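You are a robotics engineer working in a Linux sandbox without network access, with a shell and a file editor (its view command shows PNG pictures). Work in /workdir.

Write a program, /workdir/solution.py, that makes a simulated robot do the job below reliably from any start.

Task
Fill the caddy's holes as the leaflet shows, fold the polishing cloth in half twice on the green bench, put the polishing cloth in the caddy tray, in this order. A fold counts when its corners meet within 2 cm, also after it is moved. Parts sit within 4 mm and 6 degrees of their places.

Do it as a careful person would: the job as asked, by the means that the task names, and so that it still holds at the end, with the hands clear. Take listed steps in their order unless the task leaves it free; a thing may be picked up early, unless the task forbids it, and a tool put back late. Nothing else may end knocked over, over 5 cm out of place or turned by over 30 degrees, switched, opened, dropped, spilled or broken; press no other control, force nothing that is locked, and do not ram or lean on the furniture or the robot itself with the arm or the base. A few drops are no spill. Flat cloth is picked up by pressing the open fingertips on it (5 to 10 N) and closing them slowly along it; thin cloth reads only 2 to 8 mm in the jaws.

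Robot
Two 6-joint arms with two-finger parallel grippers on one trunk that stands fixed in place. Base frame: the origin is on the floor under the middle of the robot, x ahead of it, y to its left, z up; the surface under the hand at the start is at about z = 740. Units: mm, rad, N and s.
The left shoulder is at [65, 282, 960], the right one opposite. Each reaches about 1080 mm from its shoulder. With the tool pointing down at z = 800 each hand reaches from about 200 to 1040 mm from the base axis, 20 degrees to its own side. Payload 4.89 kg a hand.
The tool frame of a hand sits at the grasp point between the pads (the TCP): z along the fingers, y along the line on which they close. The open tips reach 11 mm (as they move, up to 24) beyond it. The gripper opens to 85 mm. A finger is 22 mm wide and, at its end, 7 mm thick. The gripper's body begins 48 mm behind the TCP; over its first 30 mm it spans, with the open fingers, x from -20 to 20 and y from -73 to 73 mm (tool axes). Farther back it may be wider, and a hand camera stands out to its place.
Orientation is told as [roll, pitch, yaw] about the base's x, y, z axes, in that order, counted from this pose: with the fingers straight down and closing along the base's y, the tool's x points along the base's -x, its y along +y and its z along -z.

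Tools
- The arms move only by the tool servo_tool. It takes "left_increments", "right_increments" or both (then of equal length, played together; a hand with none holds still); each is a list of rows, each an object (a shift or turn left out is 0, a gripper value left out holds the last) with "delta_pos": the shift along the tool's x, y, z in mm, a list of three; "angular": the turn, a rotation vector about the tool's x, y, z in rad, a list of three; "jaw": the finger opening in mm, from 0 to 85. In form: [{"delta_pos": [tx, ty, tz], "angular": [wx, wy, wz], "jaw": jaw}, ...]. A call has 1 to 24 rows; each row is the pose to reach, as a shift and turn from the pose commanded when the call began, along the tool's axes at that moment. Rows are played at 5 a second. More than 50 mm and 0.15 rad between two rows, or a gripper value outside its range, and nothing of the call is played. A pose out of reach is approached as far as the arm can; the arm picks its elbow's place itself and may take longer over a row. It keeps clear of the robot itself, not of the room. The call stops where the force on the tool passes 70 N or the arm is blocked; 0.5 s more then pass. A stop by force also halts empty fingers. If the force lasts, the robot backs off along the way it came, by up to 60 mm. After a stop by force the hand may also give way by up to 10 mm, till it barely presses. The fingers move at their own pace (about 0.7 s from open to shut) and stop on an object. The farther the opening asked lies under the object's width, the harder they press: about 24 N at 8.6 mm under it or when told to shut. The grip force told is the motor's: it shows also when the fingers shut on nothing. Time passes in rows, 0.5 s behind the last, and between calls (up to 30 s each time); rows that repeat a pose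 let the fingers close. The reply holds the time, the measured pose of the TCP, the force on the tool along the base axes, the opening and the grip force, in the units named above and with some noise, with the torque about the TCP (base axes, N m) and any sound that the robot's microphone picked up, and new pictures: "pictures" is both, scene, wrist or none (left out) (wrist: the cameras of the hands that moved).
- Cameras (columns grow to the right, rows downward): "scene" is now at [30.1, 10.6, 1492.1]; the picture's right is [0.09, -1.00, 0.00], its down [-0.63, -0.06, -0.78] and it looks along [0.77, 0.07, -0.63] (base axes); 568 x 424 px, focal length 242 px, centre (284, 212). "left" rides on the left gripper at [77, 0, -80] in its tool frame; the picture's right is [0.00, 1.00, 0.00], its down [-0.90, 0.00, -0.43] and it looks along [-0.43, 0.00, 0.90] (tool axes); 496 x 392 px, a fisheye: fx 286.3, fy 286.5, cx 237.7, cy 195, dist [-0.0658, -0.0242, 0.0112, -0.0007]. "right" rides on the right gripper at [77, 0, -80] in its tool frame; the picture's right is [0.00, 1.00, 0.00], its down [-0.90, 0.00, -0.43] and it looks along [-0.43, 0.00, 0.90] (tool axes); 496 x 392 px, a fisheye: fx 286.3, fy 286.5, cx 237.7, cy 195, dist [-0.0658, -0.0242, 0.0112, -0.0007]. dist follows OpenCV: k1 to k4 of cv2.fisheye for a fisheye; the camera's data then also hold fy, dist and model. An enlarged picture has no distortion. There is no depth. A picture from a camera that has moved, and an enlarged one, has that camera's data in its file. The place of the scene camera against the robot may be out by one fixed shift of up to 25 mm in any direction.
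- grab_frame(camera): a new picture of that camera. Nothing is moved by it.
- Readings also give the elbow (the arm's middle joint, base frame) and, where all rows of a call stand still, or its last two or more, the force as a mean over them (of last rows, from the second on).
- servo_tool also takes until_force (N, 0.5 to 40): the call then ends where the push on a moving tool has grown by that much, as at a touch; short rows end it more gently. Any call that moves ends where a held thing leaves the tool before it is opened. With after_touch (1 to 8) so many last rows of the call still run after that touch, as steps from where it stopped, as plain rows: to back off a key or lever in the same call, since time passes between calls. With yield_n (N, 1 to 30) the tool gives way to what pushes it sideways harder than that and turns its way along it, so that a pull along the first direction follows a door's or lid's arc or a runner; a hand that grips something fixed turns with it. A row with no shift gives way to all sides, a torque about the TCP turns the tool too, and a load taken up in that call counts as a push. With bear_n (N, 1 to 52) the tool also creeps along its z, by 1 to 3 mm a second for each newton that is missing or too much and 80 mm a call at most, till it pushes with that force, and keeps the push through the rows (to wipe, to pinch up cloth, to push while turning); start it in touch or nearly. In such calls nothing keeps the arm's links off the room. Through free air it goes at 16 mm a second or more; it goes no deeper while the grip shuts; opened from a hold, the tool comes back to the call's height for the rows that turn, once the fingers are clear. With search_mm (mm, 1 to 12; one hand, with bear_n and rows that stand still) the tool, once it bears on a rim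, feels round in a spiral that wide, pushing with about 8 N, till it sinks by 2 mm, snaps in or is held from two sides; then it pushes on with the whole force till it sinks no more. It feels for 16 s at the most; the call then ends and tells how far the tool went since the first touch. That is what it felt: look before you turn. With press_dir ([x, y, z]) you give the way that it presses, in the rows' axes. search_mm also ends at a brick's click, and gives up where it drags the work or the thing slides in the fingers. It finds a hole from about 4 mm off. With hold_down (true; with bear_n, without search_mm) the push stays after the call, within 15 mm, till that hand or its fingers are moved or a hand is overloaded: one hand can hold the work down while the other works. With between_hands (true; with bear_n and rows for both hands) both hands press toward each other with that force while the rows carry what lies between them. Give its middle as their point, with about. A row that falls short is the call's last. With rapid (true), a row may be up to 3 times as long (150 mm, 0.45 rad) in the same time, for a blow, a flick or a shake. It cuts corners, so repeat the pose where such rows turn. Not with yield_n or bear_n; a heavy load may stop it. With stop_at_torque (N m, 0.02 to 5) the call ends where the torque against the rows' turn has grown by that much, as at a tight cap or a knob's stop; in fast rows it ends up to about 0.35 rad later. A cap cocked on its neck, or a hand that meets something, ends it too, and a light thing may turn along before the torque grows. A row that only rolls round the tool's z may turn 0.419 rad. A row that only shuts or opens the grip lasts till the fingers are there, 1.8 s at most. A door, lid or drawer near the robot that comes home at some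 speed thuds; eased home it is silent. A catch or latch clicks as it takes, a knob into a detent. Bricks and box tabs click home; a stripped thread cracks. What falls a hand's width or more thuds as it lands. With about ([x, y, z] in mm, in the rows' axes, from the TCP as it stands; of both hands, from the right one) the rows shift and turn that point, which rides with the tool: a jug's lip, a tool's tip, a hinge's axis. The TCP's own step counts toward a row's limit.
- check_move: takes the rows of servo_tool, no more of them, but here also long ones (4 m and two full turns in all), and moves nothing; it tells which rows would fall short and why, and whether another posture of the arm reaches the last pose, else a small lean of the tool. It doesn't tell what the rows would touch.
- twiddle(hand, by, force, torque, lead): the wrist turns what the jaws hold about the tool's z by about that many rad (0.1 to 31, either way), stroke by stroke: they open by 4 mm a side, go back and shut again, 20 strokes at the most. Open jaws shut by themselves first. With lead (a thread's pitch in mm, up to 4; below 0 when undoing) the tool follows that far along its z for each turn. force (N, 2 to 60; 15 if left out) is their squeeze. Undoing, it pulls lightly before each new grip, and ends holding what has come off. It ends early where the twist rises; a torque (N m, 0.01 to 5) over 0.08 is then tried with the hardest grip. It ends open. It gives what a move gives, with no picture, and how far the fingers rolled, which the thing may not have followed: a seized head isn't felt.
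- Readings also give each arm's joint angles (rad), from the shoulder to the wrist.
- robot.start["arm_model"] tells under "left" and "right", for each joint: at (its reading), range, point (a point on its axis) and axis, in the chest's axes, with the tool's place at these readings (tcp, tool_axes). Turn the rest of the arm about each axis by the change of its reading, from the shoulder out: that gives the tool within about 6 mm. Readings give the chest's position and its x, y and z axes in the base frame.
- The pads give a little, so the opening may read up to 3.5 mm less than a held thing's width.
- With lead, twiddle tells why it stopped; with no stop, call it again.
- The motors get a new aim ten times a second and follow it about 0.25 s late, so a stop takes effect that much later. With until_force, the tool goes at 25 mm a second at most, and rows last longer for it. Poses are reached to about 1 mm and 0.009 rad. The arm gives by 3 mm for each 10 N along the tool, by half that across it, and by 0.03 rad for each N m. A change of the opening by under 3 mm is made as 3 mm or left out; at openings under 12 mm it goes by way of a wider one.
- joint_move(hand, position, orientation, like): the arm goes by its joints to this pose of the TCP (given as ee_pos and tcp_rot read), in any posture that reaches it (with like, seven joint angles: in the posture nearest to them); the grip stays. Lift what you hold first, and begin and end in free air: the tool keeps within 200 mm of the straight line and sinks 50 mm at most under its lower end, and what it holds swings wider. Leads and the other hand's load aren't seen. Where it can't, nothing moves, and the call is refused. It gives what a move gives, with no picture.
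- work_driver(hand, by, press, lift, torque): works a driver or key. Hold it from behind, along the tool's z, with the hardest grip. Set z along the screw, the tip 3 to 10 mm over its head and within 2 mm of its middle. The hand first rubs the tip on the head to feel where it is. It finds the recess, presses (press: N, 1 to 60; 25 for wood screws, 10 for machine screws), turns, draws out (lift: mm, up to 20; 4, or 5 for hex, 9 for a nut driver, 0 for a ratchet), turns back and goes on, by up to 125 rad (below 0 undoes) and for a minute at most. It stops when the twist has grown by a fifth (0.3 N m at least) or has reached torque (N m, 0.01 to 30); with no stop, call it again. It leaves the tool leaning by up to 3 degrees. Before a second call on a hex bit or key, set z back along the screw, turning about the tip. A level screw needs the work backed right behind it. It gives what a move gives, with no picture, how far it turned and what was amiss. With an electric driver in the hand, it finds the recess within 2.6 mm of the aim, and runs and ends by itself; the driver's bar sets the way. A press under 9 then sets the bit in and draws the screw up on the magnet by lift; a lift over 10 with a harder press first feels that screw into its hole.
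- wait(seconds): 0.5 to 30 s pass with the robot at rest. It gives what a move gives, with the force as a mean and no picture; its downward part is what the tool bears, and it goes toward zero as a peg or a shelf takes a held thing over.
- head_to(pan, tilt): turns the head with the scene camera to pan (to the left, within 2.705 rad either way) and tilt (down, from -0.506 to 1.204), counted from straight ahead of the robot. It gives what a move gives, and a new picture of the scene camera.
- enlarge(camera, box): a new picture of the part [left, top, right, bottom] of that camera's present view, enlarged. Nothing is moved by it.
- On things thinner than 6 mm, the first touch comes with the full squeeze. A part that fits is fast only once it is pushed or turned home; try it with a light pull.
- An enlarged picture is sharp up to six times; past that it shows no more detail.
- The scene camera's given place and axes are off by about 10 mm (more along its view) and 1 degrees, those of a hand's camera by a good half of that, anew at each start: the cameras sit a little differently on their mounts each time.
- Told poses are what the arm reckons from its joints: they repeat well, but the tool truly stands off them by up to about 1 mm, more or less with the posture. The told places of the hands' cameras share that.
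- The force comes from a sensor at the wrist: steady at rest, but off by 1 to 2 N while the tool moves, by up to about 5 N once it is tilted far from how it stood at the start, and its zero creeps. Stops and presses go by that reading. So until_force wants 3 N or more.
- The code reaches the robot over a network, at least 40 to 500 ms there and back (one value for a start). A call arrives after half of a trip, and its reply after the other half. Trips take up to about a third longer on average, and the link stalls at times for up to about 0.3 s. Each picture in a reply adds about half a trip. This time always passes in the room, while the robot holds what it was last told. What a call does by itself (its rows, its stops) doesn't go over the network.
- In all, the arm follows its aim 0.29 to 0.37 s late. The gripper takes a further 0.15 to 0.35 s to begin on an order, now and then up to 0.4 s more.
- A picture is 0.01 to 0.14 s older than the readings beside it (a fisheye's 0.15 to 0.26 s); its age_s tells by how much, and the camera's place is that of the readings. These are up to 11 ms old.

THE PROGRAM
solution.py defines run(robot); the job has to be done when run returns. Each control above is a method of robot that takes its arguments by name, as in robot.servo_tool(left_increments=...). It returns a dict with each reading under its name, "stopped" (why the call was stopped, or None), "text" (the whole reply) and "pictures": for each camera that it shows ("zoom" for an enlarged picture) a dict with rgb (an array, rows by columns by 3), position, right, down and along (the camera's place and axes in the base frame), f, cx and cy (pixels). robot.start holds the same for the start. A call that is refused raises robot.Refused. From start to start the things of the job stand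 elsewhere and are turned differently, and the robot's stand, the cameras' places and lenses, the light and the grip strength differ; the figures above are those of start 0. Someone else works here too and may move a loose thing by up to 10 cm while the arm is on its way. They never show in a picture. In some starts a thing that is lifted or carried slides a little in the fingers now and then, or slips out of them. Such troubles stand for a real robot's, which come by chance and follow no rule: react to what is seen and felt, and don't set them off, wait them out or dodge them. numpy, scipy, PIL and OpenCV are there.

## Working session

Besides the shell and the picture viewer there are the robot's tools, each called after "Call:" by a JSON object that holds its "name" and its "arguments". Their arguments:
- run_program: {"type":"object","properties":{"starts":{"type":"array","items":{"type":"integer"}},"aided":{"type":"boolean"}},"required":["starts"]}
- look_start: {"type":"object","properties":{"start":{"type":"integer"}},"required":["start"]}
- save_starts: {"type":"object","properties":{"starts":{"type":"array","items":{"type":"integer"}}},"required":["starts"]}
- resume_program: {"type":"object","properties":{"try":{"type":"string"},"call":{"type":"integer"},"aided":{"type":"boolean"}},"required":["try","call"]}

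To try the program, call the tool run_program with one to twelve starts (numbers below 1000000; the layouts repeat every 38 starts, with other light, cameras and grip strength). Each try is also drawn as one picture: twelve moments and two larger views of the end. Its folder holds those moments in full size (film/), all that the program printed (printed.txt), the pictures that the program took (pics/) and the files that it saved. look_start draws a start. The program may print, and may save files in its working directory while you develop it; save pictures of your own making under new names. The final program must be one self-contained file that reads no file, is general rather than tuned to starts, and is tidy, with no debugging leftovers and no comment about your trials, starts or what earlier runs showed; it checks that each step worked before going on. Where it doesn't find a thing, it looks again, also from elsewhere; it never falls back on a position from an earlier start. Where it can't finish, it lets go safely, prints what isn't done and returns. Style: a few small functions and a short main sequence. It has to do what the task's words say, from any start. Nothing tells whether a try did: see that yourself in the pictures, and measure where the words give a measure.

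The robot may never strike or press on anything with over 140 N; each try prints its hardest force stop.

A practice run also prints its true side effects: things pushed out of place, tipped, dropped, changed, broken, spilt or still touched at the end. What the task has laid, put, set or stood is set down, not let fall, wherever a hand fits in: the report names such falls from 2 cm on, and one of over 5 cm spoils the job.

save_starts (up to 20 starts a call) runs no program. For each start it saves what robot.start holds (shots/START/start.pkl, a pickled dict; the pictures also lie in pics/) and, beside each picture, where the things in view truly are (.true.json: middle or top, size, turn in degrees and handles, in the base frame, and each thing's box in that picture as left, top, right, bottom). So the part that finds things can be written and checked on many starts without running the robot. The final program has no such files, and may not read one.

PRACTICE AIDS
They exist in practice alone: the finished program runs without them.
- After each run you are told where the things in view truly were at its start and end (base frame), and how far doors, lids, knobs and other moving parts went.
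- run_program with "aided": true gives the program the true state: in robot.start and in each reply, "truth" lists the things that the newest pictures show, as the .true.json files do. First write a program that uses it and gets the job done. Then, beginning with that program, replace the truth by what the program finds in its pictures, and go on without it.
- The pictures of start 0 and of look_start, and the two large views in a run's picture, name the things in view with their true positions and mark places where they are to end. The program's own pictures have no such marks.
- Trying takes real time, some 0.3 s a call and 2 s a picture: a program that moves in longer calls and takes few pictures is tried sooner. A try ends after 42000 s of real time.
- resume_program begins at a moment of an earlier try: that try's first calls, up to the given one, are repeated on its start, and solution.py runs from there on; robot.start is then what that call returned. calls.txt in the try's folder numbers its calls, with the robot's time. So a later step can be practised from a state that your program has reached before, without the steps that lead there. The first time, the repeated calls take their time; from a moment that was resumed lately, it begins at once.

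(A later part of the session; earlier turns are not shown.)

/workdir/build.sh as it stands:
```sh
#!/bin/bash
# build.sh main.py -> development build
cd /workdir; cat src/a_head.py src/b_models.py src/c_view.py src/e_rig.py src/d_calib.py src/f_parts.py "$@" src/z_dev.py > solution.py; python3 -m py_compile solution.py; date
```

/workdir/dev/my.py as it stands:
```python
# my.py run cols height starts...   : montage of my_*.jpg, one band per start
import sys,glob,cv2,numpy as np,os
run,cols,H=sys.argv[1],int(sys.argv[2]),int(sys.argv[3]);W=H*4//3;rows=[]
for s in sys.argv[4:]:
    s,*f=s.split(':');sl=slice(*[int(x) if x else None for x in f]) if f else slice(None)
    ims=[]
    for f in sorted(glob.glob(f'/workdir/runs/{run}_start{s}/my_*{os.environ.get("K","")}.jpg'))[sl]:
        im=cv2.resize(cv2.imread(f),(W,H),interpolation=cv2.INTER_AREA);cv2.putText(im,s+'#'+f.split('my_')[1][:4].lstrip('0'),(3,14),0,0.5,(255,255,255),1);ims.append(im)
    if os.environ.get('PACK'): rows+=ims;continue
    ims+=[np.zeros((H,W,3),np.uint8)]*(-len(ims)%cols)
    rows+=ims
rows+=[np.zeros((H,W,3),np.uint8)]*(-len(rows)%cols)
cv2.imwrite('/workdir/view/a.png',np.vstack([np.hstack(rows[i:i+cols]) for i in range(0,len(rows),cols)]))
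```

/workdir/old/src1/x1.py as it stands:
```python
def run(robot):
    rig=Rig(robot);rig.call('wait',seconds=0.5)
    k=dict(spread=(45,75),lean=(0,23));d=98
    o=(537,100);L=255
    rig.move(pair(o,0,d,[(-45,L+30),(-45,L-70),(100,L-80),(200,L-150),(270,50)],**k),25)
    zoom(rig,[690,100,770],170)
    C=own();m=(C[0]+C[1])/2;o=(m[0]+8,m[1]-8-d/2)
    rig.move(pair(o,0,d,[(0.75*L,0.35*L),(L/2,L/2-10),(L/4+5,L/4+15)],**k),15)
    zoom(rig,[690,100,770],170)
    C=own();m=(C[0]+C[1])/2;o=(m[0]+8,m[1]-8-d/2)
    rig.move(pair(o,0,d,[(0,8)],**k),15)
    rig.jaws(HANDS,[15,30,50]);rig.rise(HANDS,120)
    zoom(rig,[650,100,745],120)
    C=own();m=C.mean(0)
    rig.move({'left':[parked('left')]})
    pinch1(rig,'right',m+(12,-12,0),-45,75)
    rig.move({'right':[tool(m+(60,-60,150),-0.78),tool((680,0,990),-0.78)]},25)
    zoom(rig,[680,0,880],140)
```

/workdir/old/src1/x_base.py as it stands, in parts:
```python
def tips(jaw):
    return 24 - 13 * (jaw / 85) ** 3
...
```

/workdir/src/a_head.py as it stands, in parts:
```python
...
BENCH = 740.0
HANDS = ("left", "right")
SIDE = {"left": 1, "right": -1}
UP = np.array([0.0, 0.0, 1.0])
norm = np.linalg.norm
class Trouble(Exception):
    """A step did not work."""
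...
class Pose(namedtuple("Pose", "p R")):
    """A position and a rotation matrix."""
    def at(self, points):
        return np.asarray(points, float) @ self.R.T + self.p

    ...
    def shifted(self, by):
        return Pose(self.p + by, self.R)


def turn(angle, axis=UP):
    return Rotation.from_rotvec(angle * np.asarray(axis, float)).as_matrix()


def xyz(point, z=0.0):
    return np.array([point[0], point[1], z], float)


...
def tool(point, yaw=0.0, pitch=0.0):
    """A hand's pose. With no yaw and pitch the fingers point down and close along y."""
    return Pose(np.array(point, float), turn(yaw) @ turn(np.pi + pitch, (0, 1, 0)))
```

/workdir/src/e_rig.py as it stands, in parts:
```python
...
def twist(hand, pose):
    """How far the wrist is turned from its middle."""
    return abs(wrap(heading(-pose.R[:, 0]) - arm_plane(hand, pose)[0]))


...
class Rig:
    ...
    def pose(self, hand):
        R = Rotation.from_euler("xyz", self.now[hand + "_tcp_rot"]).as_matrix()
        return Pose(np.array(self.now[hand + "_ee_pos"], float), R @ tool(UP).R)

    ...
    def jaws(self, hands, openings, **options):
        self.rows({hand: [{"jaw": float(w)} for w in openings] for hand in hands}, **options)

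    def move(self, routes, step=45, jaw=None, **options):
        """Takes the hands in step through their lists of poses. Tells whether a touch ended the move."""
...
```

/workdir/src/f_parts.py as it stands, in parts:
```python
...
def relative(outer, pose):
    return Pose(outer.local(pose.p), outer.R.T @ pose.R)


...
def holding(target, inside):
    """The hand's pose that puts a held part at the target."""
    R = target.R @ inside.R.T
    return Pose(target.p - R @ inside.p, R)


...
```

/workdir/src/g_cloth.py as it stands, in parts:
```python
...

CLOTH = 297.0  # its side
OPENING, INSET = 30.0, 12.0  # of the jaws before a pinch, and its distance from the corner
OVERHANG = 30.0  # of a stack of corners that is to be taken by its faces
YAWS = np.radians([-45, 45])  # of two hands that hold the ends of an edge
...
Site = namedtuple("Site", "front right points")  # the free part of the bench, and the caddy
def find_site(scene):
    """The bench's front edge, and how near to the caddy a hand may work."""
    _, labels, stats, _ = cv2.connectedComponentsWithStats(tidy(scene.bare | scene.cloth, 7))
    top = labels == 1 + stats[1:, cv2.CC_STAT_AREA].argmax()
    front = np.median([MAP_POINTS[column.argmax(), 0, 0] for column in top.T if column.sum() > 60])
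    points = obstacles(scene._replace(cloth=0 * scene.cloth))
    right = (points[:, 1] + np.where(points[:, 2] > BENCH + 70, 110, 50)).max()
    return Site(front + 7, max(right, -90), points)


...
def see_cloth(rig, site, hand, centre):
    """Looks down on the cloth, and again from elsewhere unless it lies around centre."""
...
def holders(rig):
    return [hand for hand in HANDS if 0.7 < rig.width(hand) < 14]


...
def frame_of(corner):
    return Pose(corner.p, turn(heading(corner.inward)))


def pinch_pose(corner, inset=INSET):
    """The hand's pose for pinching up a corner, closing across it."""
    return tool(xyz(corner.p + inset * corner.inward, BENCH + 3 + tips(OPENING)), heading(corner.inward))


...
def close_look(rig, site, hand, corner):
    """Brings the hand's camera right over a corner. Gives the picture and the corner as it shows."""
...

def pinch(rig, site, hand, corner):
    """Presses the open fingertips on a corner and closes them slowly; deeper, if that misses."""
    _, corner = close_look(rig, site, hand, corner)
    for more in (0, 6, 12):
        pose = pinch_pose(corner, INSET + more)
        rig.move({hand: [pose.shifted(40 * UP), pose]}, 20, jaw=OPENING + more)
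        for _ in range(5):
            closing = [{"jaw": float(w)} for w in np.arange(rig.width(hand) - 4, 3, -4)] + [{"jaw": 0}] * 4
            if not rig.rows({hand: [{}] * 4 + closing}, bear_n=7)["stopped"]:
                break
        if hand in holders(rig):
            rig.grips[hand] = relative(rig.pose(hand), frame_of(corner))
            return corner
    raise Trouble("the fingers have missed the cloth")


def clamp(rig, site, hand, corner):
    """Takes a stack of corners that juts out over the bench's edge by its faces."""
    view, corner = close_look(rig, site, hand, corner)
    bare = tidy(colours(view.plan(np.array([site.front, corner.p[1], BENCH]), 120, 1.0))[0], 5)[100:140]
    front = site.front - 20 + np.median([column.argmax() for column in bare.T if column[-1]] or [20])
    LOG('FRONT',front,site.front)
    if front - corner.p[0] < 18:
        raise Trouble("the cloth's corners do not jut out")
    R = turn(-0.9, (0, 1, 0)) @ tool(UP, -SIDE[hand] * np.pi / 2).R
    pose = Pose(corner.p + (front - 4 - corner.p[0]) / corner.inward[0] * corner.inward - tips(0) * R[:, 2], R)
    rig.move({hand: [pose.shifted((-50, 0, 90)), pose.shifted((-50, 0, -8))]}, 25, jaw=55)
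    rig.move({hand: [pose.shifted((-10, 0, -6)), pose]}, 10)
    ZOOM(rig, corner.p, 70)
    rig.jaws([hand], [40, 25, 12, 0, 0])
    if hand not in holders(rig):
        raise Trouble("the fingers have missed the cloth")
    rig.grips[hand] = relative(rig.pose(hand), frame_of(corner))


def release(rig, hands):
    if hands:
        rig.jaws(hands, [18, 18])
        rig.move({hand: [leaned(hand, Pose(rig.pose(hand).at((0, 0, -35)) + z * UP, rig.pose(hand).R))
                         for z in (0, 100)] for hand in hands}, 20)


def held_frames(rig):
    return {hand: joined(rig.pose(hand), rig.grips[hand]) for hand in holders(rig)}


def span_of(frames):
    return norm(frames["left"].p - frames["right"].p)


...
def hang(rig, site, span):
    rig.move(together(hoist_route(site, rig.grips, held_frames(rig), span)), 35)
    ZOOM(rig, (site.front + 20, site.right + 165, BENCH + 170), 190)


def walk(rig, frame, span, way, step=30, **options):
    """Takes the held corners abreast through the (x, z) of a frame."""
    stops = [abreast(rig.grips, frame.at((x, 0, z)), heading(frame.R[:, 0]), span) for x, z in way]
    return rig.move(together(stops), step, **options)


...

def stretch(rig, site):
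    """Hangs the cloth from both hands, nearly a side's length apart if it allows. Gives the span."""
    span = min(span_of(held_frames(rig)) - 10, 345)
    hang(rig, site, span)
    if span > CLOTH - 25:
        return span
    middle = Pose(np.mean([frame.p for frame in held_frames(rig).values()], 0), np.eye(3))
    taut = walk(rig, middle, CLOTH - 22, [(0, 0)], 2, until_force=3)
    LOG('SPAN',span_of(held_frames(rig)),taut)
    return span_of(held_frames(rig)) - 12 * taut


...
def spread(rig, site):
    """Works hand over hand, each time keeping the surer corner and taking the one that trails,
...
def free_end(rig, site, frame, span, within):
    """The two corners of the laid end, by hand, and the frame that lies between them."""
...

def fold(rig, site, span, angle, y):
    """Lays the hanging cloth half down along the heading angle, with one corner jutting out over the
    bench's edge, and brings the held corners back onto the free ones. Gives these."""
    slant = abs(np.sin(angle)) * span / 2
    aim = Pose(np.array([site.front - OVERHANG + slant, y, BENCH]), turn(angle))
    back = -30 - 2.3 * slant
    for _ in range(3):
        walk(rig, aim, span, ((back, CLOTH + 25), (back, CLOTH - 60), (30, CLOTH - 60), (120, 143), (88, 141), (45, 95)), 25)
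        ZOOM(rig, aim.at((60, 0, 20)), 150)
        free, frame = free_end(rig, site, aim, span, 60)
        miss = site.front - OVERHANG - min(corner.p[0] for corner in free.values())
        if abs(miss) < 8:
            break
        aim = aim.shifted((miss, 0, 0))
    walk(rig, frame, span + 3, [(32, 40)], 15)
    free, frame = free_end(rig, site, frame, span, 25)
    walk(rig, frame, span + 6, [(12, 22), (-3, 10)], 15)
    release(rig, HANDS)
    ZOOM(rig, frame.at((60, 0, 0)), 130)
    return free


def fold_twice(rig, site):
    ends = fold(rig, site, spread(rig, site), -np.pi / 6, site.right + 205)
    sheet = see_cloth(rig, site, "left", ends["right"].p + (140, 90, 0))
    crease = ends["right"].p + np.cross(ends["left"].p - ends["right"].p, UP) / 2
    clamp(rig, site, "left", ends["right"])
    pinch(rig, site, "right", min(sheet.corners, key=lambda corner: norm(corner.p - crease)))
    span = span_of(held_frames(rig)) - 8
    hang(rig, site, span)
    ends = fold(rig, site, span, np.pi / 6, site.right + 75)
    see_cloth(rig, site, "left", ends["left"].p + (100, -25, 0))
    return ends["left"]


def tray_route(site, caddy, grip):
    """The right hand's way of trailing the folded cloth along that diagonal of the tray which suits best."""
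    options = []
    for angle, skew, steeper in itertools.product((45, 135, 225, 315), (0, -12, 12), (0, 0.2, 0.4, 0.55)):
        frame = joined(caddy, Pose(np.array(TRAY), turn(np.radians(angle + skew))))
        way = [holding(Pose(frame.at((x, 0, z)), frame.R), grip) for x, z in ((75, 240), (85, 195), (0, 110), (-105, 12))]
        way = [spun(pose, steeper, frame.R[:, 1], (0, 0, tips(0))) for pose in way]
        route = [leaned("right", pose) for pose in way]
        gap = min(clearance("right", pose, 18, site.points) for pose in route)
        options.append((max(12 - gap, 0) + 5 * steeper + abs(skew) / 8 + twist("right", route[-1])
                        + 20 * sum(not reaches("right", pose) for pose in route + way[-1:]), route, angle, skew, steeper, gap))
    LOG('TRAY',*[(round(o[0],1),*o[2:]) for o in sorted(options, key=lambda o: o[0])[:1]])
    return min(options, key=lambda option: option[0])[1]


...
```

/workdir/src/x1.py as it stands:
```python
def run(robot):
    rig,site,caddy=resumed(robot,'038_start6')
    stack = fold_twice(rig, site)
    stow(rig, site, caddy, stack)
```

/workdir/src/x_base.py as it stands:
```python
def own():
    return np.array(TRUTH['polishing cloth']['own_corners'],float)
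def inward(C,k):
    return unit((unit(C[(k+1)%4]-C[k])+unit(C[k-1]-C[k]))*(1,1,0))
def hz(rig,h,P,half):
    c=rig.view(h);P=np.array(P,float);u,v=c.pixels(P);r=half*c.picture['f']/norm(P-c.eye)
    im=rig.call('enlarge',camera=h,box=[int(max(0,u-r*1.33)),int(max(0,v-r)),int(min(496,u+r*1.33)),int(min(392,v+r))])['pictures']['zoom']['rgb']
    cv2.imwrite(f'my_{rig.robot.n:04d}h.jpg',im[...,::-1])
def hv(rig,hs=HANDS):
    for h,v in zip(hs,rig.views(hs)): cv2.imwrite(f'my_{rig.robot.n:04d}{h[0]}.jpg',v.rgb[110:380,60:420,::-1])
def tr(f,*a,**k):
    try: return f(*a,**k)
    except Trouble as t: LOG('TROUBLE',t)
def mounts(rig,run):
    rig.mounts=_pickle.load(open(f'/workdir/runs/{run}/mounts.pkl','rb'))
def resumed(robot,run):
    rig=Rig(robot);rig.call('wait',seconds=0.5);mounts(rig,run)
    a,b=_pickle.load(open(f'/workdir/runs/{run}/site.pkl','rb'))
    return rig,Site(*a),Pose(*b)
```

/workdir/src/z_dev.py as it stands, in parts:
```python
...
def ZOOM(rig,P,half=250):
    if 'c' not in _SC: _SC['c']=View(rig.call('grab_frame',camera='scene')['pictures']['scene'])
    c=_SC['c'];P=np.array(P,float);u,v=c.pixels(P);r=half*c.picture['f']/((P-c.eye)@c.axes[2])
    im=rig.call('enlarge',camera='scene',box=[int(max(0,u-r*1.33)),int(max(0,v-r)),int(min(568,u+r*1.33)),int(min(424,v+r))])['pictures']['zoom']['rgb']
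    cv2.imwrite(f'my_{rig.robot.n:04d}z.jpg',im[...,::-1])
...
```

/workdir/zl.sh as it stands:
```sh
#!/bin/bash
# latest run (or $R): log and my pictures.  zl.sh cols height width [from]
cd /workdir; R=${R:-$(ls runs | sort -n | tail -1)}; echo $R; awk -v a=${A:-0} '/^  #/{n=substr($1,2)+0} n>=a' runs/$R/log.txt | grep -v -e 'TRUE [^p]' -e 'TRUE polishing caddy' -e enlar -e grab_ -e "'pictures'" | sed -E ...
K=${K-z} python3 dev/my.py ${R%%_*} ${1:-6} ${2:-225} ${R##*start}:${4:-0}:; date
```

```bash
cd /workdir && R=039_start6 ./zl.sh 6 225 150 | cut -c1-150 | head -50;  R=040_start6 ./zl.sh 6 225 150 | cut -c1-150 | head -44
```

```text
039_start6
   T [[870,-15,764],[635,-41,741],[641,246,747],[908,189,756]]
  #1 wait t=397/2 {'seconds': 0.5}
  #2 L1 [723 126 1172] [  0   6 -13] w44 
SHEET 0.8 (883,-6) d11 (914,188) d0 (641,246) d0 (864,-42) d18 (637,-42) d14 (867,89) d86
  #4 R2 [863 -20 773] a45 w44 
   T [[902,-12,749],[635,-41,741],[641,246,747],[908,189,756]]
  #5 R5 [862 -21 903] a45 w44 
   T [[903,-12,749],[635,-41,741],[641,246,747],[908,189,756]]
  #6 L9 [640 245 849] a-46 w44 R9 [637 -42 850] a46 w44 
  #7 L1 [640 245 849] a-46 w44 R1 [637 -42 850] a46 w44 
CLOSE [640 246] (643,244) d0 off[  3. 271.]
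CLOSE [636 -41] (636,-40) d3 off[  1. 268.]
  #9 L6 [646 239 765] a-49 w44 R6 [640 -36 765] a46 w44 
  #10 L16 [645 239 763] a-49 F[-0.9 0.3 6.0] w2.0 R16 [639 -37 764] a46 F[-0.3 -0.2 8.0] w1.5 {'bear_n': 7}
   T [[897,-22,750],[643,-33,740],[644,242,756],[908,189,756]]
DOUBTS {'left': 0.0,'right': (2.8881697599826524)} ['left','right']
  #11 L12 [556 238 1089] a-45 w2.0 R12 [556 -25 1088] a45 w1.5 
   T [[602,-42,812],[560,-22,1064],[555,240,1081],[638,227,819]]
   T [[594,-42,812],[560,-22,1065],[555,240,1081],[636,225,818]]
   T [[583,-43,811],[560,-22,1065],[555,240,1081],[634,224,818]]
  #14 L19 [557 248 1089] a-45 F[-0.3 -2.2 0.2] w2.0 R19 [556 -36 1089] a45 F[-0.4 2.4 0.6] w1.5 {'until_force': 3} stopped in row 9 (right hand): touc
   T [[585,-39,809],[560,-33,1065],[556,250,1082],[630,230,817]]
SPAN 284 True
  #15 L24 [658 300 1000] a-75 w2.0 R24 [522 62 1001] a15 w1.5 
   T [[512,65,724],[527,64,978],[659,303,993],[657,315,741]]
  #16 L16 [776 234 859] a-75 w2.0 R16 [638 -4.8 859] a15 w1.5 
   T [[601,9,744],[644,-4,836],[776,237,852],[752,260,741]]
CLOSE [724 271] (752,258) d0 off[ 2. 32.]
CLOSE [579  20] (603,10) d2 off[ 2. 44.]
FREE [ 30 147   2. ] [  25.  -141    2. ] 274
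  #19 L4 [778 234 804] a-76 w2.0 R4 [636 -1.1 803] a14 w1.5 
   T [[601,9,744],[641,0,780],[778,236,796],[752,260,741]]
CLOSE [751 258] (752,259) d0 off[ 1. 35.]
CLOSE [602  10] (604,11) d3 off[ 4. 39.]
FREE [ -0.4 145   2. ] [   0.6 -143    2. ] 274
  #21 L4 [746 253 772] a-76 w2.0 R4 [605 18 772] a14 w1.5 
   T [[600,10,744],[610,20,748],[746,256,764],[752,261,741]]
  #22 L2 [746 253 772] a-76 w28 R2 [605 18 772] a14 w27 
   T [[600,9,744],[605,22,742],[739,264,753],[752,261,741]]
  #23 L5 [745 253 902] a-76 w28 R5 [606 18 902] a14 w27 
   T [[600,9,743],[605,22,741],[741,267,748],[752,261,741]]
  #25 L13 [711 109 1172] [  0   3 -15] w28 R13 [539 -519 1122] a0 w27 
SHEET 0.46 (740,267) d4 (710,-57) d7 (867,196) d14 (603,9) d18
  #27 L15 [603 9.2 850] a21 w28 R15 [710 -56 850] a104 w27 
  #28 L1 [603 9.2 850] a21 w44 R1 [710 -56 849] a104 w44 
CLOSE [602   9.3] (601,9) d0 off[ 1. 13.]
CLOSE [709 -56] (708,-52) d27 off[124. 127.]
  #30 L6 [610 14 764] a17 w44 R6 [706 -42 764] a104 w44 
   T [[602,11,744],[610,25,741],[741,268,744],[752,261,741]]
040_start6
   T [[870,-15,764],[635,-41,741],[641,246,747],[908,189,756]]
  #1 wait t=397/3 {'seconds': 0.5}
  #2 L1 [723 125 1173] [  0   6 -13] w44 
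SHEET 0.8 (883,-7) d11 (864,-41) d9 (641,246) d0 (913,189) d0 (636,-41) d17 (866,91) d91
  #4 R2 [863 -20 773] a45 w44 
   T [[902,-12,749],[635,-41,741],[641,246,747],[908,189,756]]
  #5 R5 [862 -21 903] a45 w44 
   T [[903,-12,749],[635,-41,741],[641,246,747],[908,189,756]]
  #6 L9 [639 245 849] a-46 w44 R9 [636 -41 850] a45 w44 
  #7 L1 [639 245 849] a-46 w44 R1 [637 -41 850] a45 w44 
CLOSE [640 246. ] (643,243) d0 off[  3. 271.]
CLOSE [636 -40] (636,-40) d2 off[  1. 269.]
  #9 L6 [646 240 765] a-48 w44 R6 [638 -37 765] a45 w44 
  #10 L16 [645 239 764] a-48 F[-0.9 -2.1 5.8] w2.0 R16 [637 -38 764] a45 F[-3.2 -0.3 6.7] w1.5 {'bear_n': 7}
   T [[903,-12,749],[642,-34,741],[644,242,753],[908,189,756]]
DOUBTS {'left': (0.0761987552078125),'right': (2.279735641693847)} ['left','right']
  #11 L12 [557 238 1088] a-45 w2.0 R12 [557 -27 1088] a45 w1.5 
   T [[566,-32,797],[562,-23,1065],[555,241,1078],[594,252,815]]
   T [[565,-31,797],[562,-23,1065],[555,241,1078],[601,252,816]]
   T [[561,-29,796],[562,-23,1065],[555,241,1078],[598,253,815]]
SPAN 266 False
  #14 L24 [656 296 1000] a-75 w2.0 R24 [523 65 1000] a15 w1.5 
   T [[498,88,712],[530,67,977],[656,300,990],[653,330,741]]
  #15 L16 [773 228 859] a-75 w2.0 R16 [639 -1.5 858] a15 w1.5 
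   T [[586,31,744],[646,0,835],[773,232,848],[752,273,741]]
CLOSE [722 267] (751,270) d0 off[ 3. 44.]
CLOSE [581  23] (588,33) d2 off[ 3. 67.]
FREE [ 23 157   2. ] [   0.9 -129    2. ] 266
  #18 L5 [775 245 803] a-79 w2.0 R5 [620 19 804] a11 w1.5 
   T [[586,31,744],[627,21,781],[775,249,792],[752,273,741]]
   T [[586,31,744],[627,21,781],[775,248,792],[752,273,741]]
CLOSE [750 270] (751,271) d0 off[ 2. 33.]
CLOSE [587  32] (588,32) d2 off[ 3. 40.]
FREE [  0.  144   2. ] [   1.  -144    2. ] 266
  #20 L4 [744 266 772] a-79 w2.0 R4 [589 39 771] a11 w1.5 
   T [[585,32,744],[596,40,748],[744,270,762],[751,273,741]]
  #21 L2 [744 266 772] a-79 w28 R2 [590 39 771] a11 w27 
   T [[585,32,744],[599,35,745],[750,271,753],[751,273,741]]
  #22 L5 [744 266 902] a-79 w28 R5 [589 39 901] a11 w27 
   T [[585,32,744],[599,35,745],[748,271,749],[751,273,741]]
  #24 L14 [712 107 1172] [  0   3 -15] w28 R14 [537 -519 1121] a0 w27 
SHEET 0.5 (587,33) d4 (873,196) d9 (700,-50) d13 (750,271) d19
  #26 L11 [757 226 850] a-81 w28 R11 [540 -519 1120] a0 w27 
```

```bash
cd /workdir && cp src/g_cloth.py old/g_cloth_v3.py && python3 - <<'E'
import re
s=open('src/g_cloth.py').read()
s=s.replace("OPENING, INSET = 30.0, 12.0","OPENING, INSET = 44.0, 4.0")
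s=s.replace("return Site(front + 7,","return Site(front + 5,")
s=s.replace('''def pinch(rig, site, hand, corner):''','''def pinch(rig, site, hand, corner, inset=INSET):''')
s=s.replace('''pose = pinch_pose(corner, INSET + more)
        rig.move({hand: [pose.shifted(40 * UP), pose]}, 20, jaw=OPENING + more)''','''pose = pinch_pose(corner, inset + more)
        rig.move({hand: [pose.shifted(40 * UP), pose]}, 20, jaw=OPENING)''')
a=s.index("    view, corner = close_look(rig, site, hand, corner)\n    bare"); b=s.index("    if front - corner.p[0] < 18")
s=s[:a]+"    _, corner = close_look(rig, site, hand, corner)\n    front = site.front\n"+s[b:]
s=s.replace('''def stretch(rig, site):
    """Hangs the cloth from both hands, nearly a side's length apart if it allows. Gives the span."""
    span = min(span_of(held_frames(rig)) - 10, 345)
    hang(rig, site, span)
    if span > CLOTH - 25:
        return span
    middle = Pose(np.mean([frame.p for frame in held_frames(rig).values()], 0), np.eye(3))
    taut = walk(rig, middle, CLOTH - 22, [(0, 0)], 2, until_force=3)''','''def stretch(rig, site):
    """Hangs the cloth from both hands, nearly a side's length apart if it allows. Gives the span."""
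    span = span_of(held_frames(rig))
    span = min(span - 10, 345 if span > CLOTH + 10 else SPAN)
    hang(rig, site, span)
    if span > SPAN - 5:
        return span
    middle = Pose(np.mean([frame.p for frame in held_frames(rig).values()], 0), np.eye(3))
    taut = walk(rig, middle, SPAN, [(0, 0)], 2, until_force=3)''')
s=s.replace('''CLOTH = 297.0  # its side''','''CLOTH, SPAN = 297.0, 272.0  # its side, and the distance at which two corners are held''')
a=s.index("def fold(rig"); b=s.index("def tray_route")
s=s[:a]+'''def fold(rig, site, span, angle, y):
    """Lays the hanging cloth half down along the heading angle, with one corner jutting out over the
    bench's edge, and brings the held corners back onto the free ones. Gives these."""
    slant = abs(np.sin(angle)) * span / 2
    aim = Pose(np.array([site.front + slant, y, BENCH]), turn(angle))
    for _ in range(4):
        back = (site.front - 50 - slant - aim.p[0]) / np.cos(angle)
        walk(rig, aim, span, ((back, CLOTH + 25), (back, CLOTH - 60), (53, CLOTH - 60), (143, 143), (111, 141), (63, 95)), 25)
        ZOOM(rig, aim.at((60, 0, 20)), 150)
        free, frame = free_end(rig, site, aim, span, 60)
        miss = site.front - OVERHANG - min(corner.p[0] for corner in free.values())
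        if abs(miss) < 8:
            break
        aim = aim.shifted((miss, 0, 0))
    walk(rig, frame, span + 3, [(32, 40)], 15)
    free, frame = free_end(rig, site, frame, span, 25)
    walk(rig, frame, span + 8, [(12, 22), (-3, 10)], 15)
    release(rig, HANDS)
    ZOOM(rig, frame.at((60, 0, 0)), 130)
    return free


def fold_twice(rig, site):
    ends = fold(rig, site, spread(rig, site), -np.pi / 6, site.right + 205)
    sheet = see_cloth(rig, site, "left", ends["right"].p + (140, 90, 0))
    crease = ends["right"].p + np.cross(ends["left"].p - ends["right"].p, UP) / 2
    clamp(rig, site, "left", ends["right"])
    pinch(rig, site, "right", min(sheet.corners, key=lambda corner: norm(corner.p - crease)), 10)
    span = span_of(held_frames(rig)) - 8
    hang(rig, site, span)
    ends = fold(rig, site, span, np.pi / 6, site.right + 75)
    see_cloth(rig, site, "left", ends["left"].p + (100, -25, 0))
    return ends["left"]


'''+s[b:]
open('src/g_cloth.py','w').write(s)
E
./build.sh src/g_cloth.py src/x_base.py src/x1.py
```

```text
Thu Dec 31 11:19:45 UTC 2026
```

Call:
{"name": "resume_program", "arguments": {"try": "038_start6", "call": 170, "aided": true}}

```text
start 6: the program ran to its end; ended at 586 s after 75 calls; force stops 0; side effects: none; picture: runs/042_start6/film.png
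truly, at the start (base frame, mm): polishing caddy middle [736.0, -304.0, 754.0], turned -68.0 degrees; shellac bottle middle [687.0, 294.0, 798.0], turned 48.0 degrees; oil dropper middle [812.0, -75.0, 791.0], turned 28.0 degrees; beeswax jar middle [905.0, 169.0, 767.0], turned -59.0 degrees; cork block middle [791.0, 4.0, 762.0], turned -143.0 degrees; polishing cloth middle [615.0, 138.0, 759.0], its own corners [[590.0, 236.0, 741.0], [662.0, 181.0, 744.0], [576.0, 34.0, 741.0], [648.0, 73.0, 758.0]], 20% lying open; green bench top [878.0, -120.0, 740.0], turned -90.0 degrees; caddy tray top [699.0, -318.0, 746.0], turned -68.0 degrees
truly, at the end (base frame, mm): polishing caddy middle [739.0, -305.0, 754.0], turned -68.0 degrees; shellac bottle middle [811.0, -192.0, 804.0], turned 11.0 degrees; oil dropper middle [828.0, -235.0, 797.0], turned -85.0 degrees; beeswax jar middle [848.0, -286.0, 773.0], turned -112.0 degrees; cork block middle [871.0, -341.0, 768.0], turned 112.0 degrees; polishing cloth middle [713.0, -297.0, 751.0], its own corners [[736.0, -212.0, 765.0], [732.0, -228.0, 756.0], [741.0, -213.0, 753.0], [737.0, -207.0, 757.0]], 24% lying open; green bench top [878.0, -120.0, 740.0], turned -90.0 degrees; caddy tray top [703.0, -320.0, 746.0], turned -68.0 degrees
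real 501
```

```bash
cd /workdir && K= ./zl.sh 6 225 150 | cut -c1-150 | tail -n +18
```

```text
  #13 R18 [640 -38 764] a46 F[-2.2 0.0 8.3] w1.2 {'bear_n': 7}
   T [[904,-10,749],[645,-35,742],[643,243,752],[908,189,756]]
DOUBTS {'left': 0.0,'right': (2.8943246222495276)} ['left','right']
  #14 L12 [559 238 1086] a-45 w1.2 R12 [560 -27 1086] a45 w1.2 
   T [[566,-42,798],[565,-24,1063],[557,241,1074],[580,244,801]]
   T [[579,-43,800],[565,-24,1064],[557,241,1074],[600,240,805]]
   T [[562,-40,798],[565,-24,1064],[557,241,1074],[596,243,805]]
  #17 L24 [677 257 999] a-75 w1.2 R24 [545 26 1000] a15 w1.2 
   T [[505,40,719],[551,28,977],[677,261,987],[650,289,741]]
  #18 L13 [727 229 856] a-75 w1.2 R13 [595 -2.7 857] a15 w1.2 
   T [[528,15,744],[602,-1,835],[727,233,844],[667,273,741]]
   T [[528,15,744],[601,-1,835],[727,233,844],[667,273,741]]
   T [[528,15,744],[602,-1,835],[727,233,844],[667,273,741]]
CLOSE [675. 267.] (666,270) d0 off[ 3. 71.]
CLOSE [535.   24] (531,18) d3 off[ 4. 73.]
FREE [ -9.2 138   2. ] [   0.1 -147    2. ] 272
  #21 L24 [591 292 998] a-75 w1.2 R24 [459 62 999] a15 w1.2 
   T [[432,52,715],[465,64,977],[591,296,986],[521,318,724]]
  #22 L16 [705 228 857] a-75 w1.2 R16 [571 -2.7 857] a15 w1.2 
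   T [[504,20,731],[577,-1,835],[704,231,845],[650,272,741]]
   T [[504,20,731],[577,-2,835],[704,231,845],[650,272,741]]
CLOSE [650 267. ] (650,270) d0 off[ 2. 66.]
CLOSE [510  24] (508,19) d4 off[ 4. 72.]
FREE [ -2.1 141   2. ] [   0.4 -146    2. ] 272
  #25 L5 [675 243 801] a-75 w1.2 R5 [543 9.2 802] a16 w1.2 
   T [[504,20,731],[550,11,779],[674,247,790],[650,272,741]]
   T [[504,20,731],[550,11,779],[675,247,790],[650,272,741]]
CLOSE [648.  266] (649,271) d0 off[ 2. 35.]
CLOSE [510  22] (505,19) d2 off[ 2. 45.]
FREE [ -1.  144   2. ] [  -2.4 -145    2. ] 272
  #27 L4 [646 264 772] a-75 w1.2 R4 [509 25 772] a15 w1.2 
   T [[504,20,731],[515,26,750],[645,267,760],[650,273,741]]
  #28 L2 [645 264 771] a-75 w18 R2 [509 25 772] a15 w18 
   T [[504,20,731],[521,22,743],[652,269,755],[650,272,741]]
  #29 L8 [645 264 906] a-75 w18 R8 [509 24 907] a15 w18 
   T [[504,20,731],[521,22,743],[652,270,752],[650,273,741]]
  #31 L14 [682 96 1171] [  0   9 -16] w18 R14 [541 -519 1121] a0 w18 
SHEET 0.49 (649,272) d0 (776,203) d9 (624,-54) d15 (515,24) d36
  #33 L9 [548 30 850] a15 w18 R9 [540 -520 1120] a0 w18 
CLOSE [505  18] (505,19) d2 off[ 1. 16.]
  #35 L24 [464 26 749] [ 52   0 -90] w55 
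  #36 L6 [514 27 756] [ 52   0 -90] w55 
  #38 L5 [512 26 759] [ 52   0 -90] w2.7 
   T [[513,25,758],[527,30,748],[653,271,751],[650,273,741]]
  #39 R16 [612 -8.9 851] a104 w18 
   T [[514,25,758],[527,30,749],[653,271,751],[650,273,741]]
CLOSE [623 -53] (620,-53) d2 off[124. 131.]
  #41 R6 [617 -42 765] a101 w44 
  #42 R18 [617 -42 764] a101 F[-1.4 -1.1 7.3] w2.0 {'bear_n': 7}
   T [[514,25,758],[527,30,749],[667,261,751],[664,263,741]]
  #43 L16 [566 166 1080] [  62   22 -148] w2.4 R16 [565 48 1087] a45 w2.0 
   T [[566,165,1079],[580,156,1074],[625,209,822],[613,202,816]]
   T [[566,165,1079],[580,156,1074],[626,209,822],[615,202,817]]
  #45 L24 [631 122 947] [  52    0 -120] w2.4 R24 [688 20 951] a75 w2.0 
   T [[631,121,946],[646,119,936],[568,109,747],[561,99,753]]
  #46 L8 [600 105 852] [  52    0 -120] w2.4 R8 [657 2.6 857] a75 w2.0 
   T [[601,104,851],[615,101,841],[568,109,747],[563,100,754]]
   T [[601,104,851],[615,102,841],[568,109,747],[563,100,754]]
   T [[601,104,851],[615,102,842],[568,109,747],[563,100,754]]
CLOSE [535.   74] (562,91) d15 off[ 9. 19.]
CLOSE [602 -42] (634,-21) d5 off[125. 130.]
FREE [31 68  2. ] [ 38.  -64   2. ] 126
  #49 L24 [575 122 947] [  52    0 -120] w2.4 R24 [632 19 952] a75 w2.0 
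   T [[576,120,946],[590,118,937],[499,101,732],[496,96,745]]
  #50 L8 [546 105 852] [  52    0 -120] w2.4 R8 [602 1.4 857] a75 w2.0 
   T [[546,103,851],[560,101,842],[500,101,731],[497,97,745]]
   T [[546,103,851],[560,101,841],[500,101,731],[497,97,745]]
   T [[546,103,851],[560,101,842],[500,101,731],[497,97,745]]
CLOSE [479  74] (500,94) d9 off[4. 7.]
CLOSE [547 -42] (567,-28) d2 off[129. 133.]
FREE [27 74  2. ] [ 24 -64   2. ] 126
  #53 L4 [539 107 797] [  52    0 -121] w2.4 R4 [594 1.7 801] a74 w2.0 
   T [[540,105,796],[554,103,787],[500,101,731],[497,97,745]]
   T [[539,105,796],[554,103,787],[500,101,731],[497,97,745]]
CLOSE [501.   91] (500,93) d20 off[4. 8.]
CLOSE [566 -26] (568,-28) d3 off[132. 136.]
FREE [-0.6 69  2. ] [  0.4 -69   2. ] 126
  #55 L4 [508 92 768] [  52    0 -121] w2.4 R4 [567 -17 772] a74 w2.0 
   T [[508,91,767],[523,89,757],[498,100,735],[497,96,749]]
  #56 L2 [508 92 768] [  52    0 -121] w18 R2 [567 -17 772] a74 w18 
   T [[506,89,766],[519,89,751],[500,100,729],[497,97,739]]
  #57 L8 [483 107 889] [  52    0 -121] w18 R8 [566 -18 907] a74 w18 
   T [[499,95,750],[517,90,743],[500,100,730],[496,97,742]]
  #59 L21 [656 49 1169] [  0  11 -21] w18 R21 [541 -520 1117] a0 w18 
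SHEET 0.23 (681,33) d13 (500,95) d17 (610,163) d19 (567,-28) d31
  #61 L17 [539 519 1119] a0 w18 R17 [543 84 850] a-11 w18 
CLOSE [499  93] (500,99) d1 off[1. 4.]
  #63 R24 [463 88 749] [-51   0  90] w55 
  #64 R7 [514 87 756] [-52   0  90] w55 
   T [[499,95,751],[518,94,744],[501,100,732],[496,97,743]]
  #66 R5 [513 87 761] [-52  -1  90] w4.4 
   T [[502,93,769],[517,90,758],[520,92,754],[502,95,768]]
TRAY ((2.3),315,0,0.4,(12))
  #67 R24 [650 -287 1104] [-36  -6  18] w3.2 
   T [[652,-277,1117],[654,-289,1102],[658,-290,1097],[654,-276,1116]]
  #68 R4 [663 -406 1107] [-30  -7  -6] w3.2 
   T [[667,-399,1121],[665,-409,1105],[669,-411,1100],[671,-399,1120]]
   T [[667,-399,1121],[665,-409,1105],[669,-411,1100],[670,-399,1121]]
  #70 R23 [728 -242 783] [-30  -7  -6] w3.6 
   T [[733,-235,797],[731,-245,781],[734,-247,776],[736,-235,797]]
  #71 R2 [728 -242 783] [-30  -7  -6] w17 
   T [[728,-240,799],[727,-248,782],[734,-240,774],[731,-234,795]]
  #72 R8 [726 -224 914] [-30  -7  -6] w17 
   T [[736,-212,765],[732,-228,756],[741,-213,753],[737,-207,757]]
  #74 L7 [539 520 1120] a0 w18 R7 [762 -323 1168] [ 0 11 -3] w17 
SHEET 0.24 (616,-279) d7 (738,-204) d8 (686,-394) d23 (812,-320) d37
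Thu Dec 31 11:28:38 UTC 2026
```

View /workdir/view/a.png

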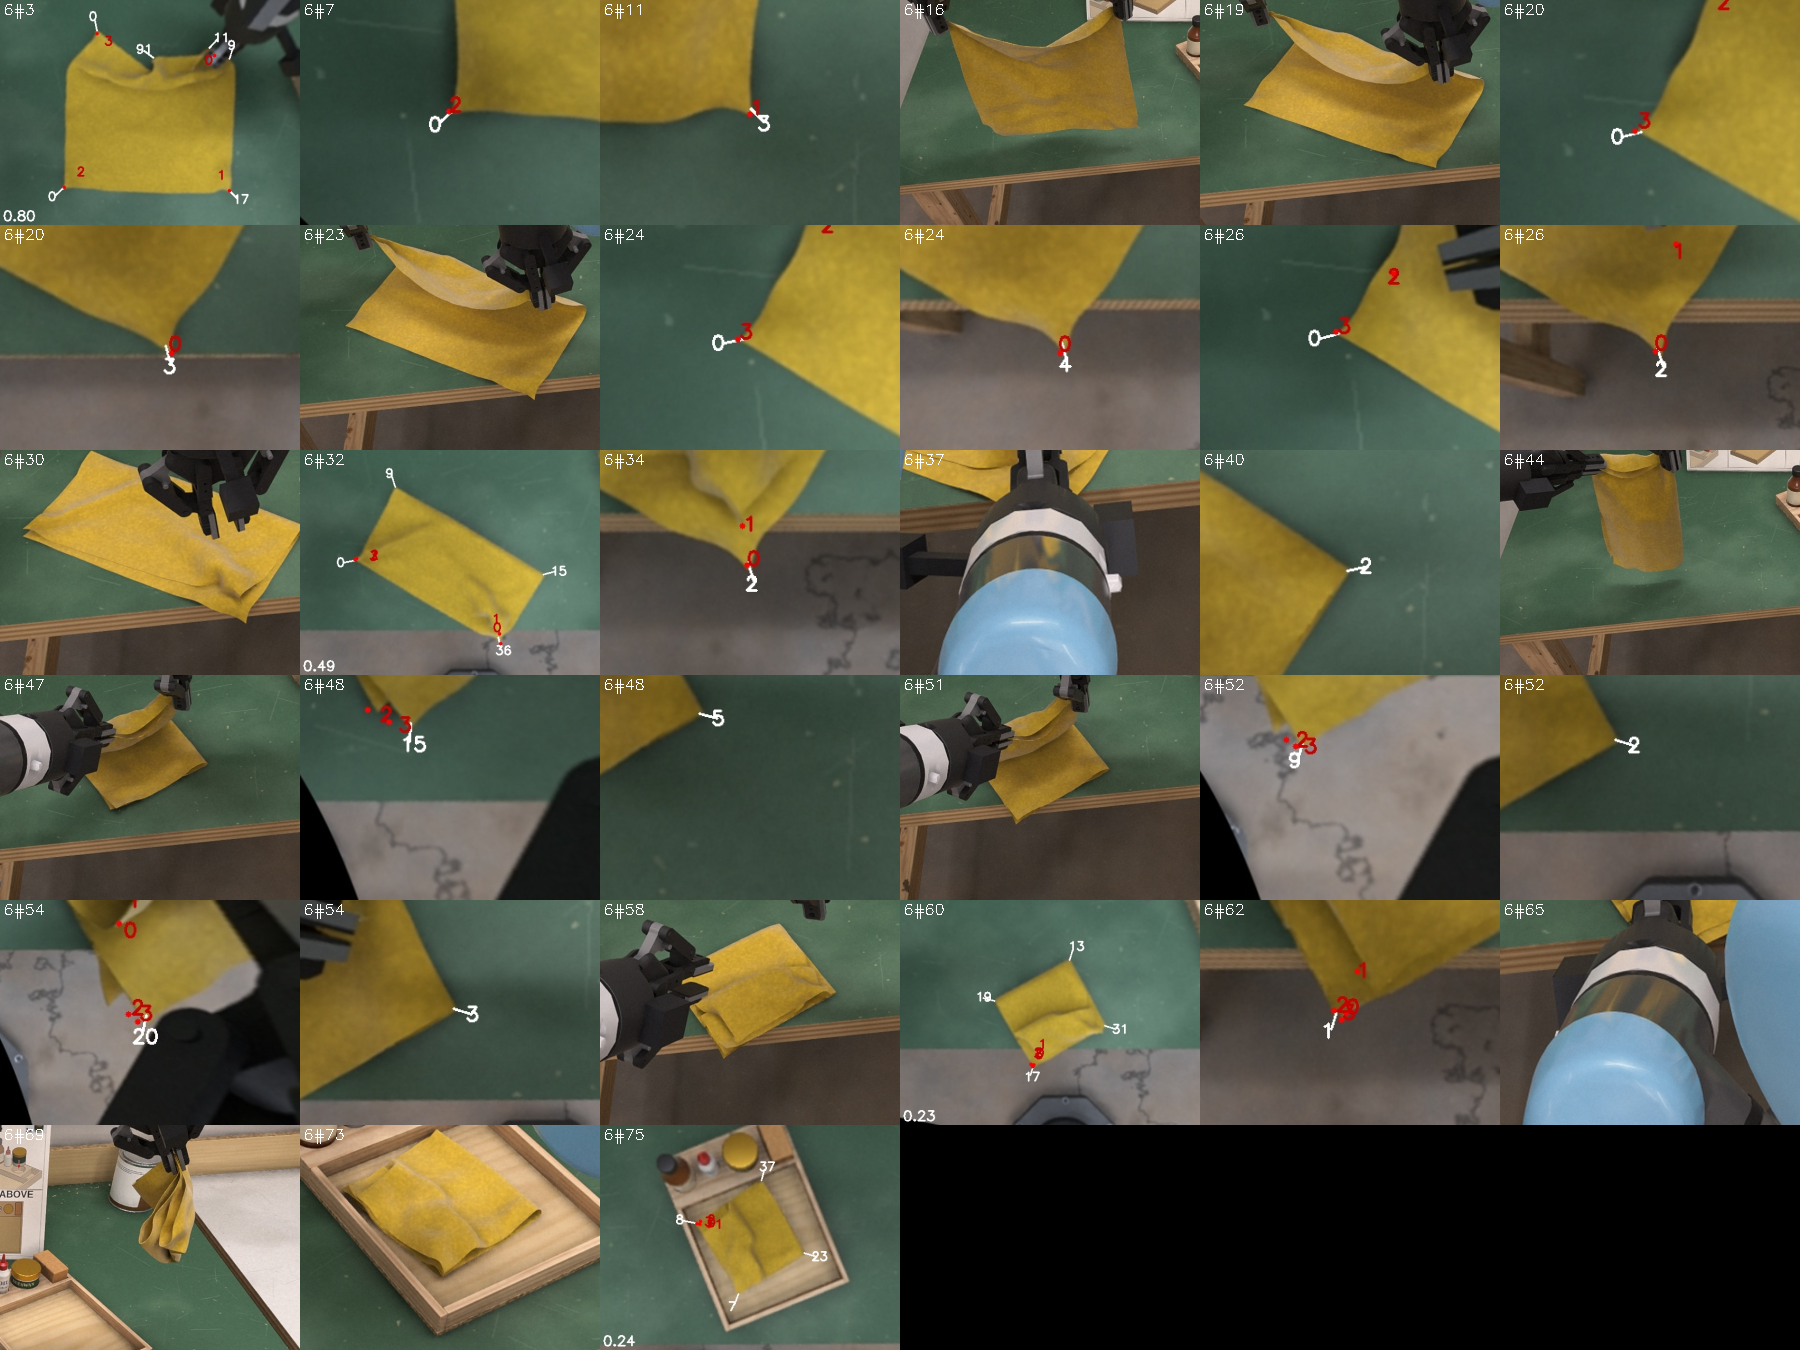

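View /workdir/runs/042_start6/film.png

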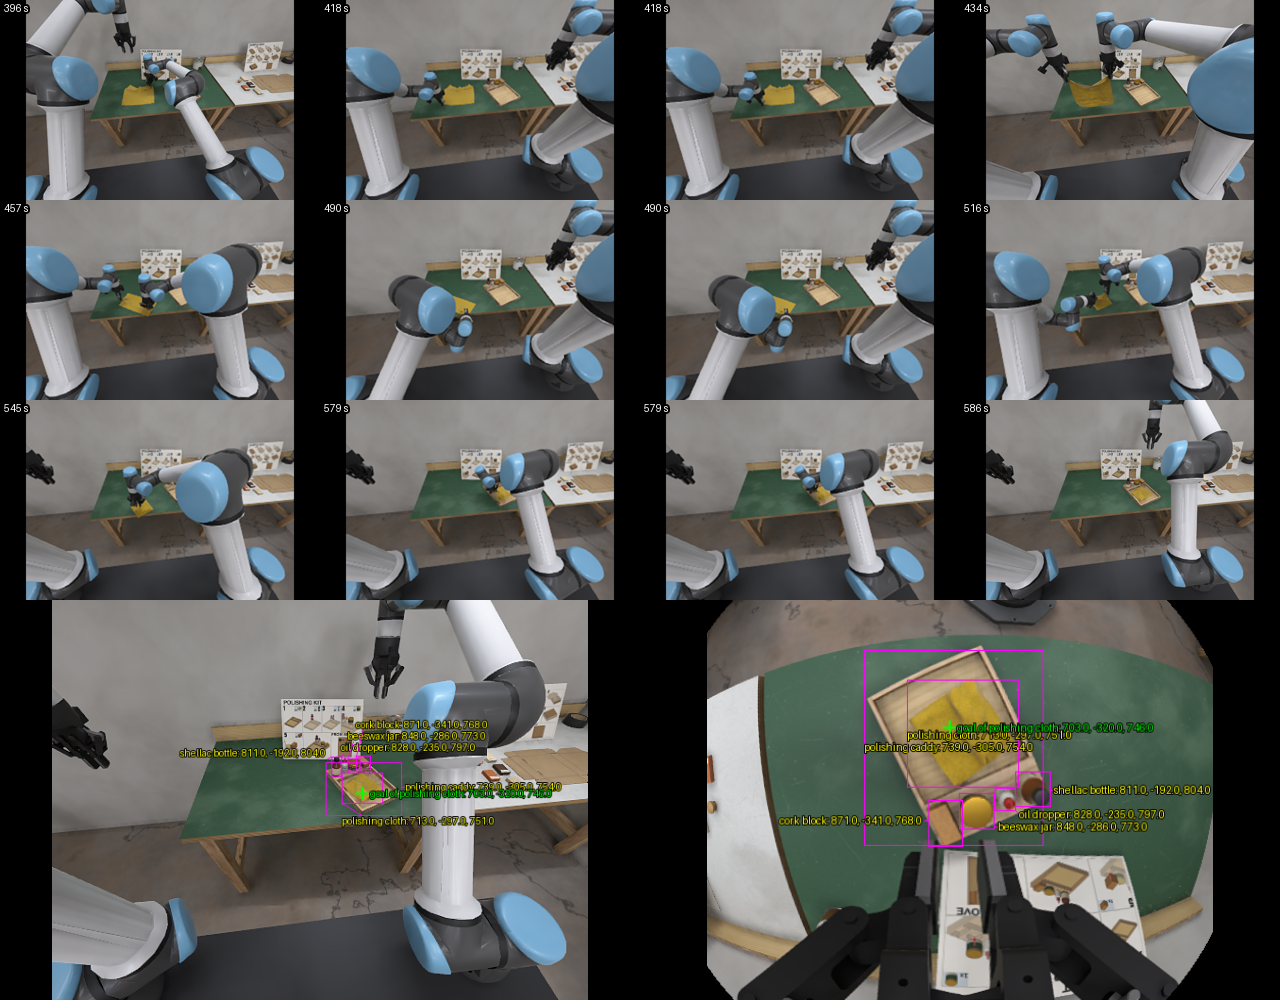

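```bash
cd /workdir && cp src/g_cloth.py old/g_cloth_v4.py && python3 - <<'E'
s=open('src/g_cloth.py').read()
a=s.index("def clamp(rig"); b=s.index("def release")
s=s[:a]+'''def clamp(rig, site, hand, corner):
    """Takes a corner, or a stack of them, that juts out over the bench's edge by its faces."""
    _, corner = close_look(rig, site, hand, corner)
    depth = (site.front - 2 - 7 * abs(corner.inward[1]) - corner.p[0]) / corner.inward[0]
    if depth < 12:
        raise Trouble("the cloth's corner does not jut out")
    R = frame_of(corner).R @ turn(-0.9, (0, 1, 0))
    point = xyz(corner.p + min(depth, 30) * corner.inward, BENCH + 2) + tips(0) * R[:, 2]
    pose = min((Pose(point, R @ tool(UP, yaw).R) for yaw in (-np.pi / 2, np.pi / 2)), key=lambda pose: twist(hand, pose))
    way = [pose.shifted(x * corner.inward + z * UP) for x, z in ((-55, 90), (-55, -8), (-10, -6), (0, 0))]
    rig.move({hand: way[:2]}, 25, jaw=55)
    rig.move({hand: way[2:]}, 10)
    rig.jaws([hand], [40, 25, 12, 0, 0])
    if hand not in holders(rig):
        raise Trouble("the fingers have missed the cloth")
    rig.grips[hand] = relative(rig.pose(hand), frame_of(corner))


'''+s[b:]
a=s.index("def fold(rig"); b=s.index("def tray_route")
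s=s[:a]+'''def lay_half(rig, site, span, angle, y):
    """Lays the hanging cloth half down along the heading angle, so that its nearest corners jut out
    over the bench's edge. Gives the free end."""
    slant = abs(np.sin(angle)) * span / 2
    goal = Pose(np.array([site.front - OVERHANG + slant, y, BENCH]), turn(angle))
    jutting = [hand for hand in HANDS if SIDE[hand] * angle >= 0]
    aim = goal
    for _ in range(4):
        back = (site.front - 50 - slant - aim.p[0]) / np.cos(angle)
        walk(rig, aim, span, ((back, CLOTH + 25), (back, CLOTH - 60), (53, CLOTH - 60), (143, 143), (111, 141), (63, 95)), 25)
        ZOOM(rig, aim.at((60, 0, 20)), 150)
        free, frame = free_end(rig, site, aim, span, 60)
        if all(abs(site.front - OVERHANG - free[hand].p[0]) < 8 for hand in jutting):
            return free, frame
        aim = holding(goal, relative(aim, frame))
    raise Trouble("the cloth's end does not come to lie at the bench's edge")


def fold(rig, site, angle, y):
    """Lays the held cloth half down and brings the held corners back onto the free ones. Gives these."""
    span = span_of(held_frames(rig)) - 8
    hang(rig, site, span)
    free, frame = lay_half(rig, site, span, angle, y)
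    walk(rig, frame, span + 3, [(32, 40)], 15)
    free, frame = free_end(rig, site, frame, span, 25)
    walk(rig, frame, span + 8, [(12, 22), (-3, 10)], 15)
    release(rig, HANDS)
    ZOOM(rig, frame.at((60, 0, 0)), 130)
    return free


def fold_twice(rig, site):
    span = spread(rig, site)
    ends, frame = lay_half(rig, site, span, 0, site.right + 170)
    walk(rig, frame, span, ((130, 130), (CLOTH - 35, 10)))
    release(rig, HANDS)
    for hand in HANDS:
        clamp(rig, site, hand, ends[hand])
    ends = fold(rig, site, -np.pi / 6, site.right + 205)
    sheet = see_cloth(rig, site, "left", ends["right"].p + (140, 90, 0))
    crease = ends["right"].p + np.cross(ends["left"].p - ends["right"].p, UP) / 2
    clamp(rig, site, "left", ends["right"])
    pinch(rig, site, "right", min(sheet.corners, key=lambda corner: norm(corner.p - crease)), 10)
    ends = fold(rig, site, np.pi / 6, site.right + 75)
    see_cloth(rig, site, "left", ends["left"].p + (100, -25, 0))
    return ends["left"]


'''+s[b:]
s=s.replace("OVERHANG = 30.0","OVERHANG = 26.0")
open('src/g_cloth.py','w').write(s)
E
./build.sh src/g_cloth.py src/x_base.py src/x1.py
```

```text
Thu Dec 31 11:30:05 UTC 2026
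```

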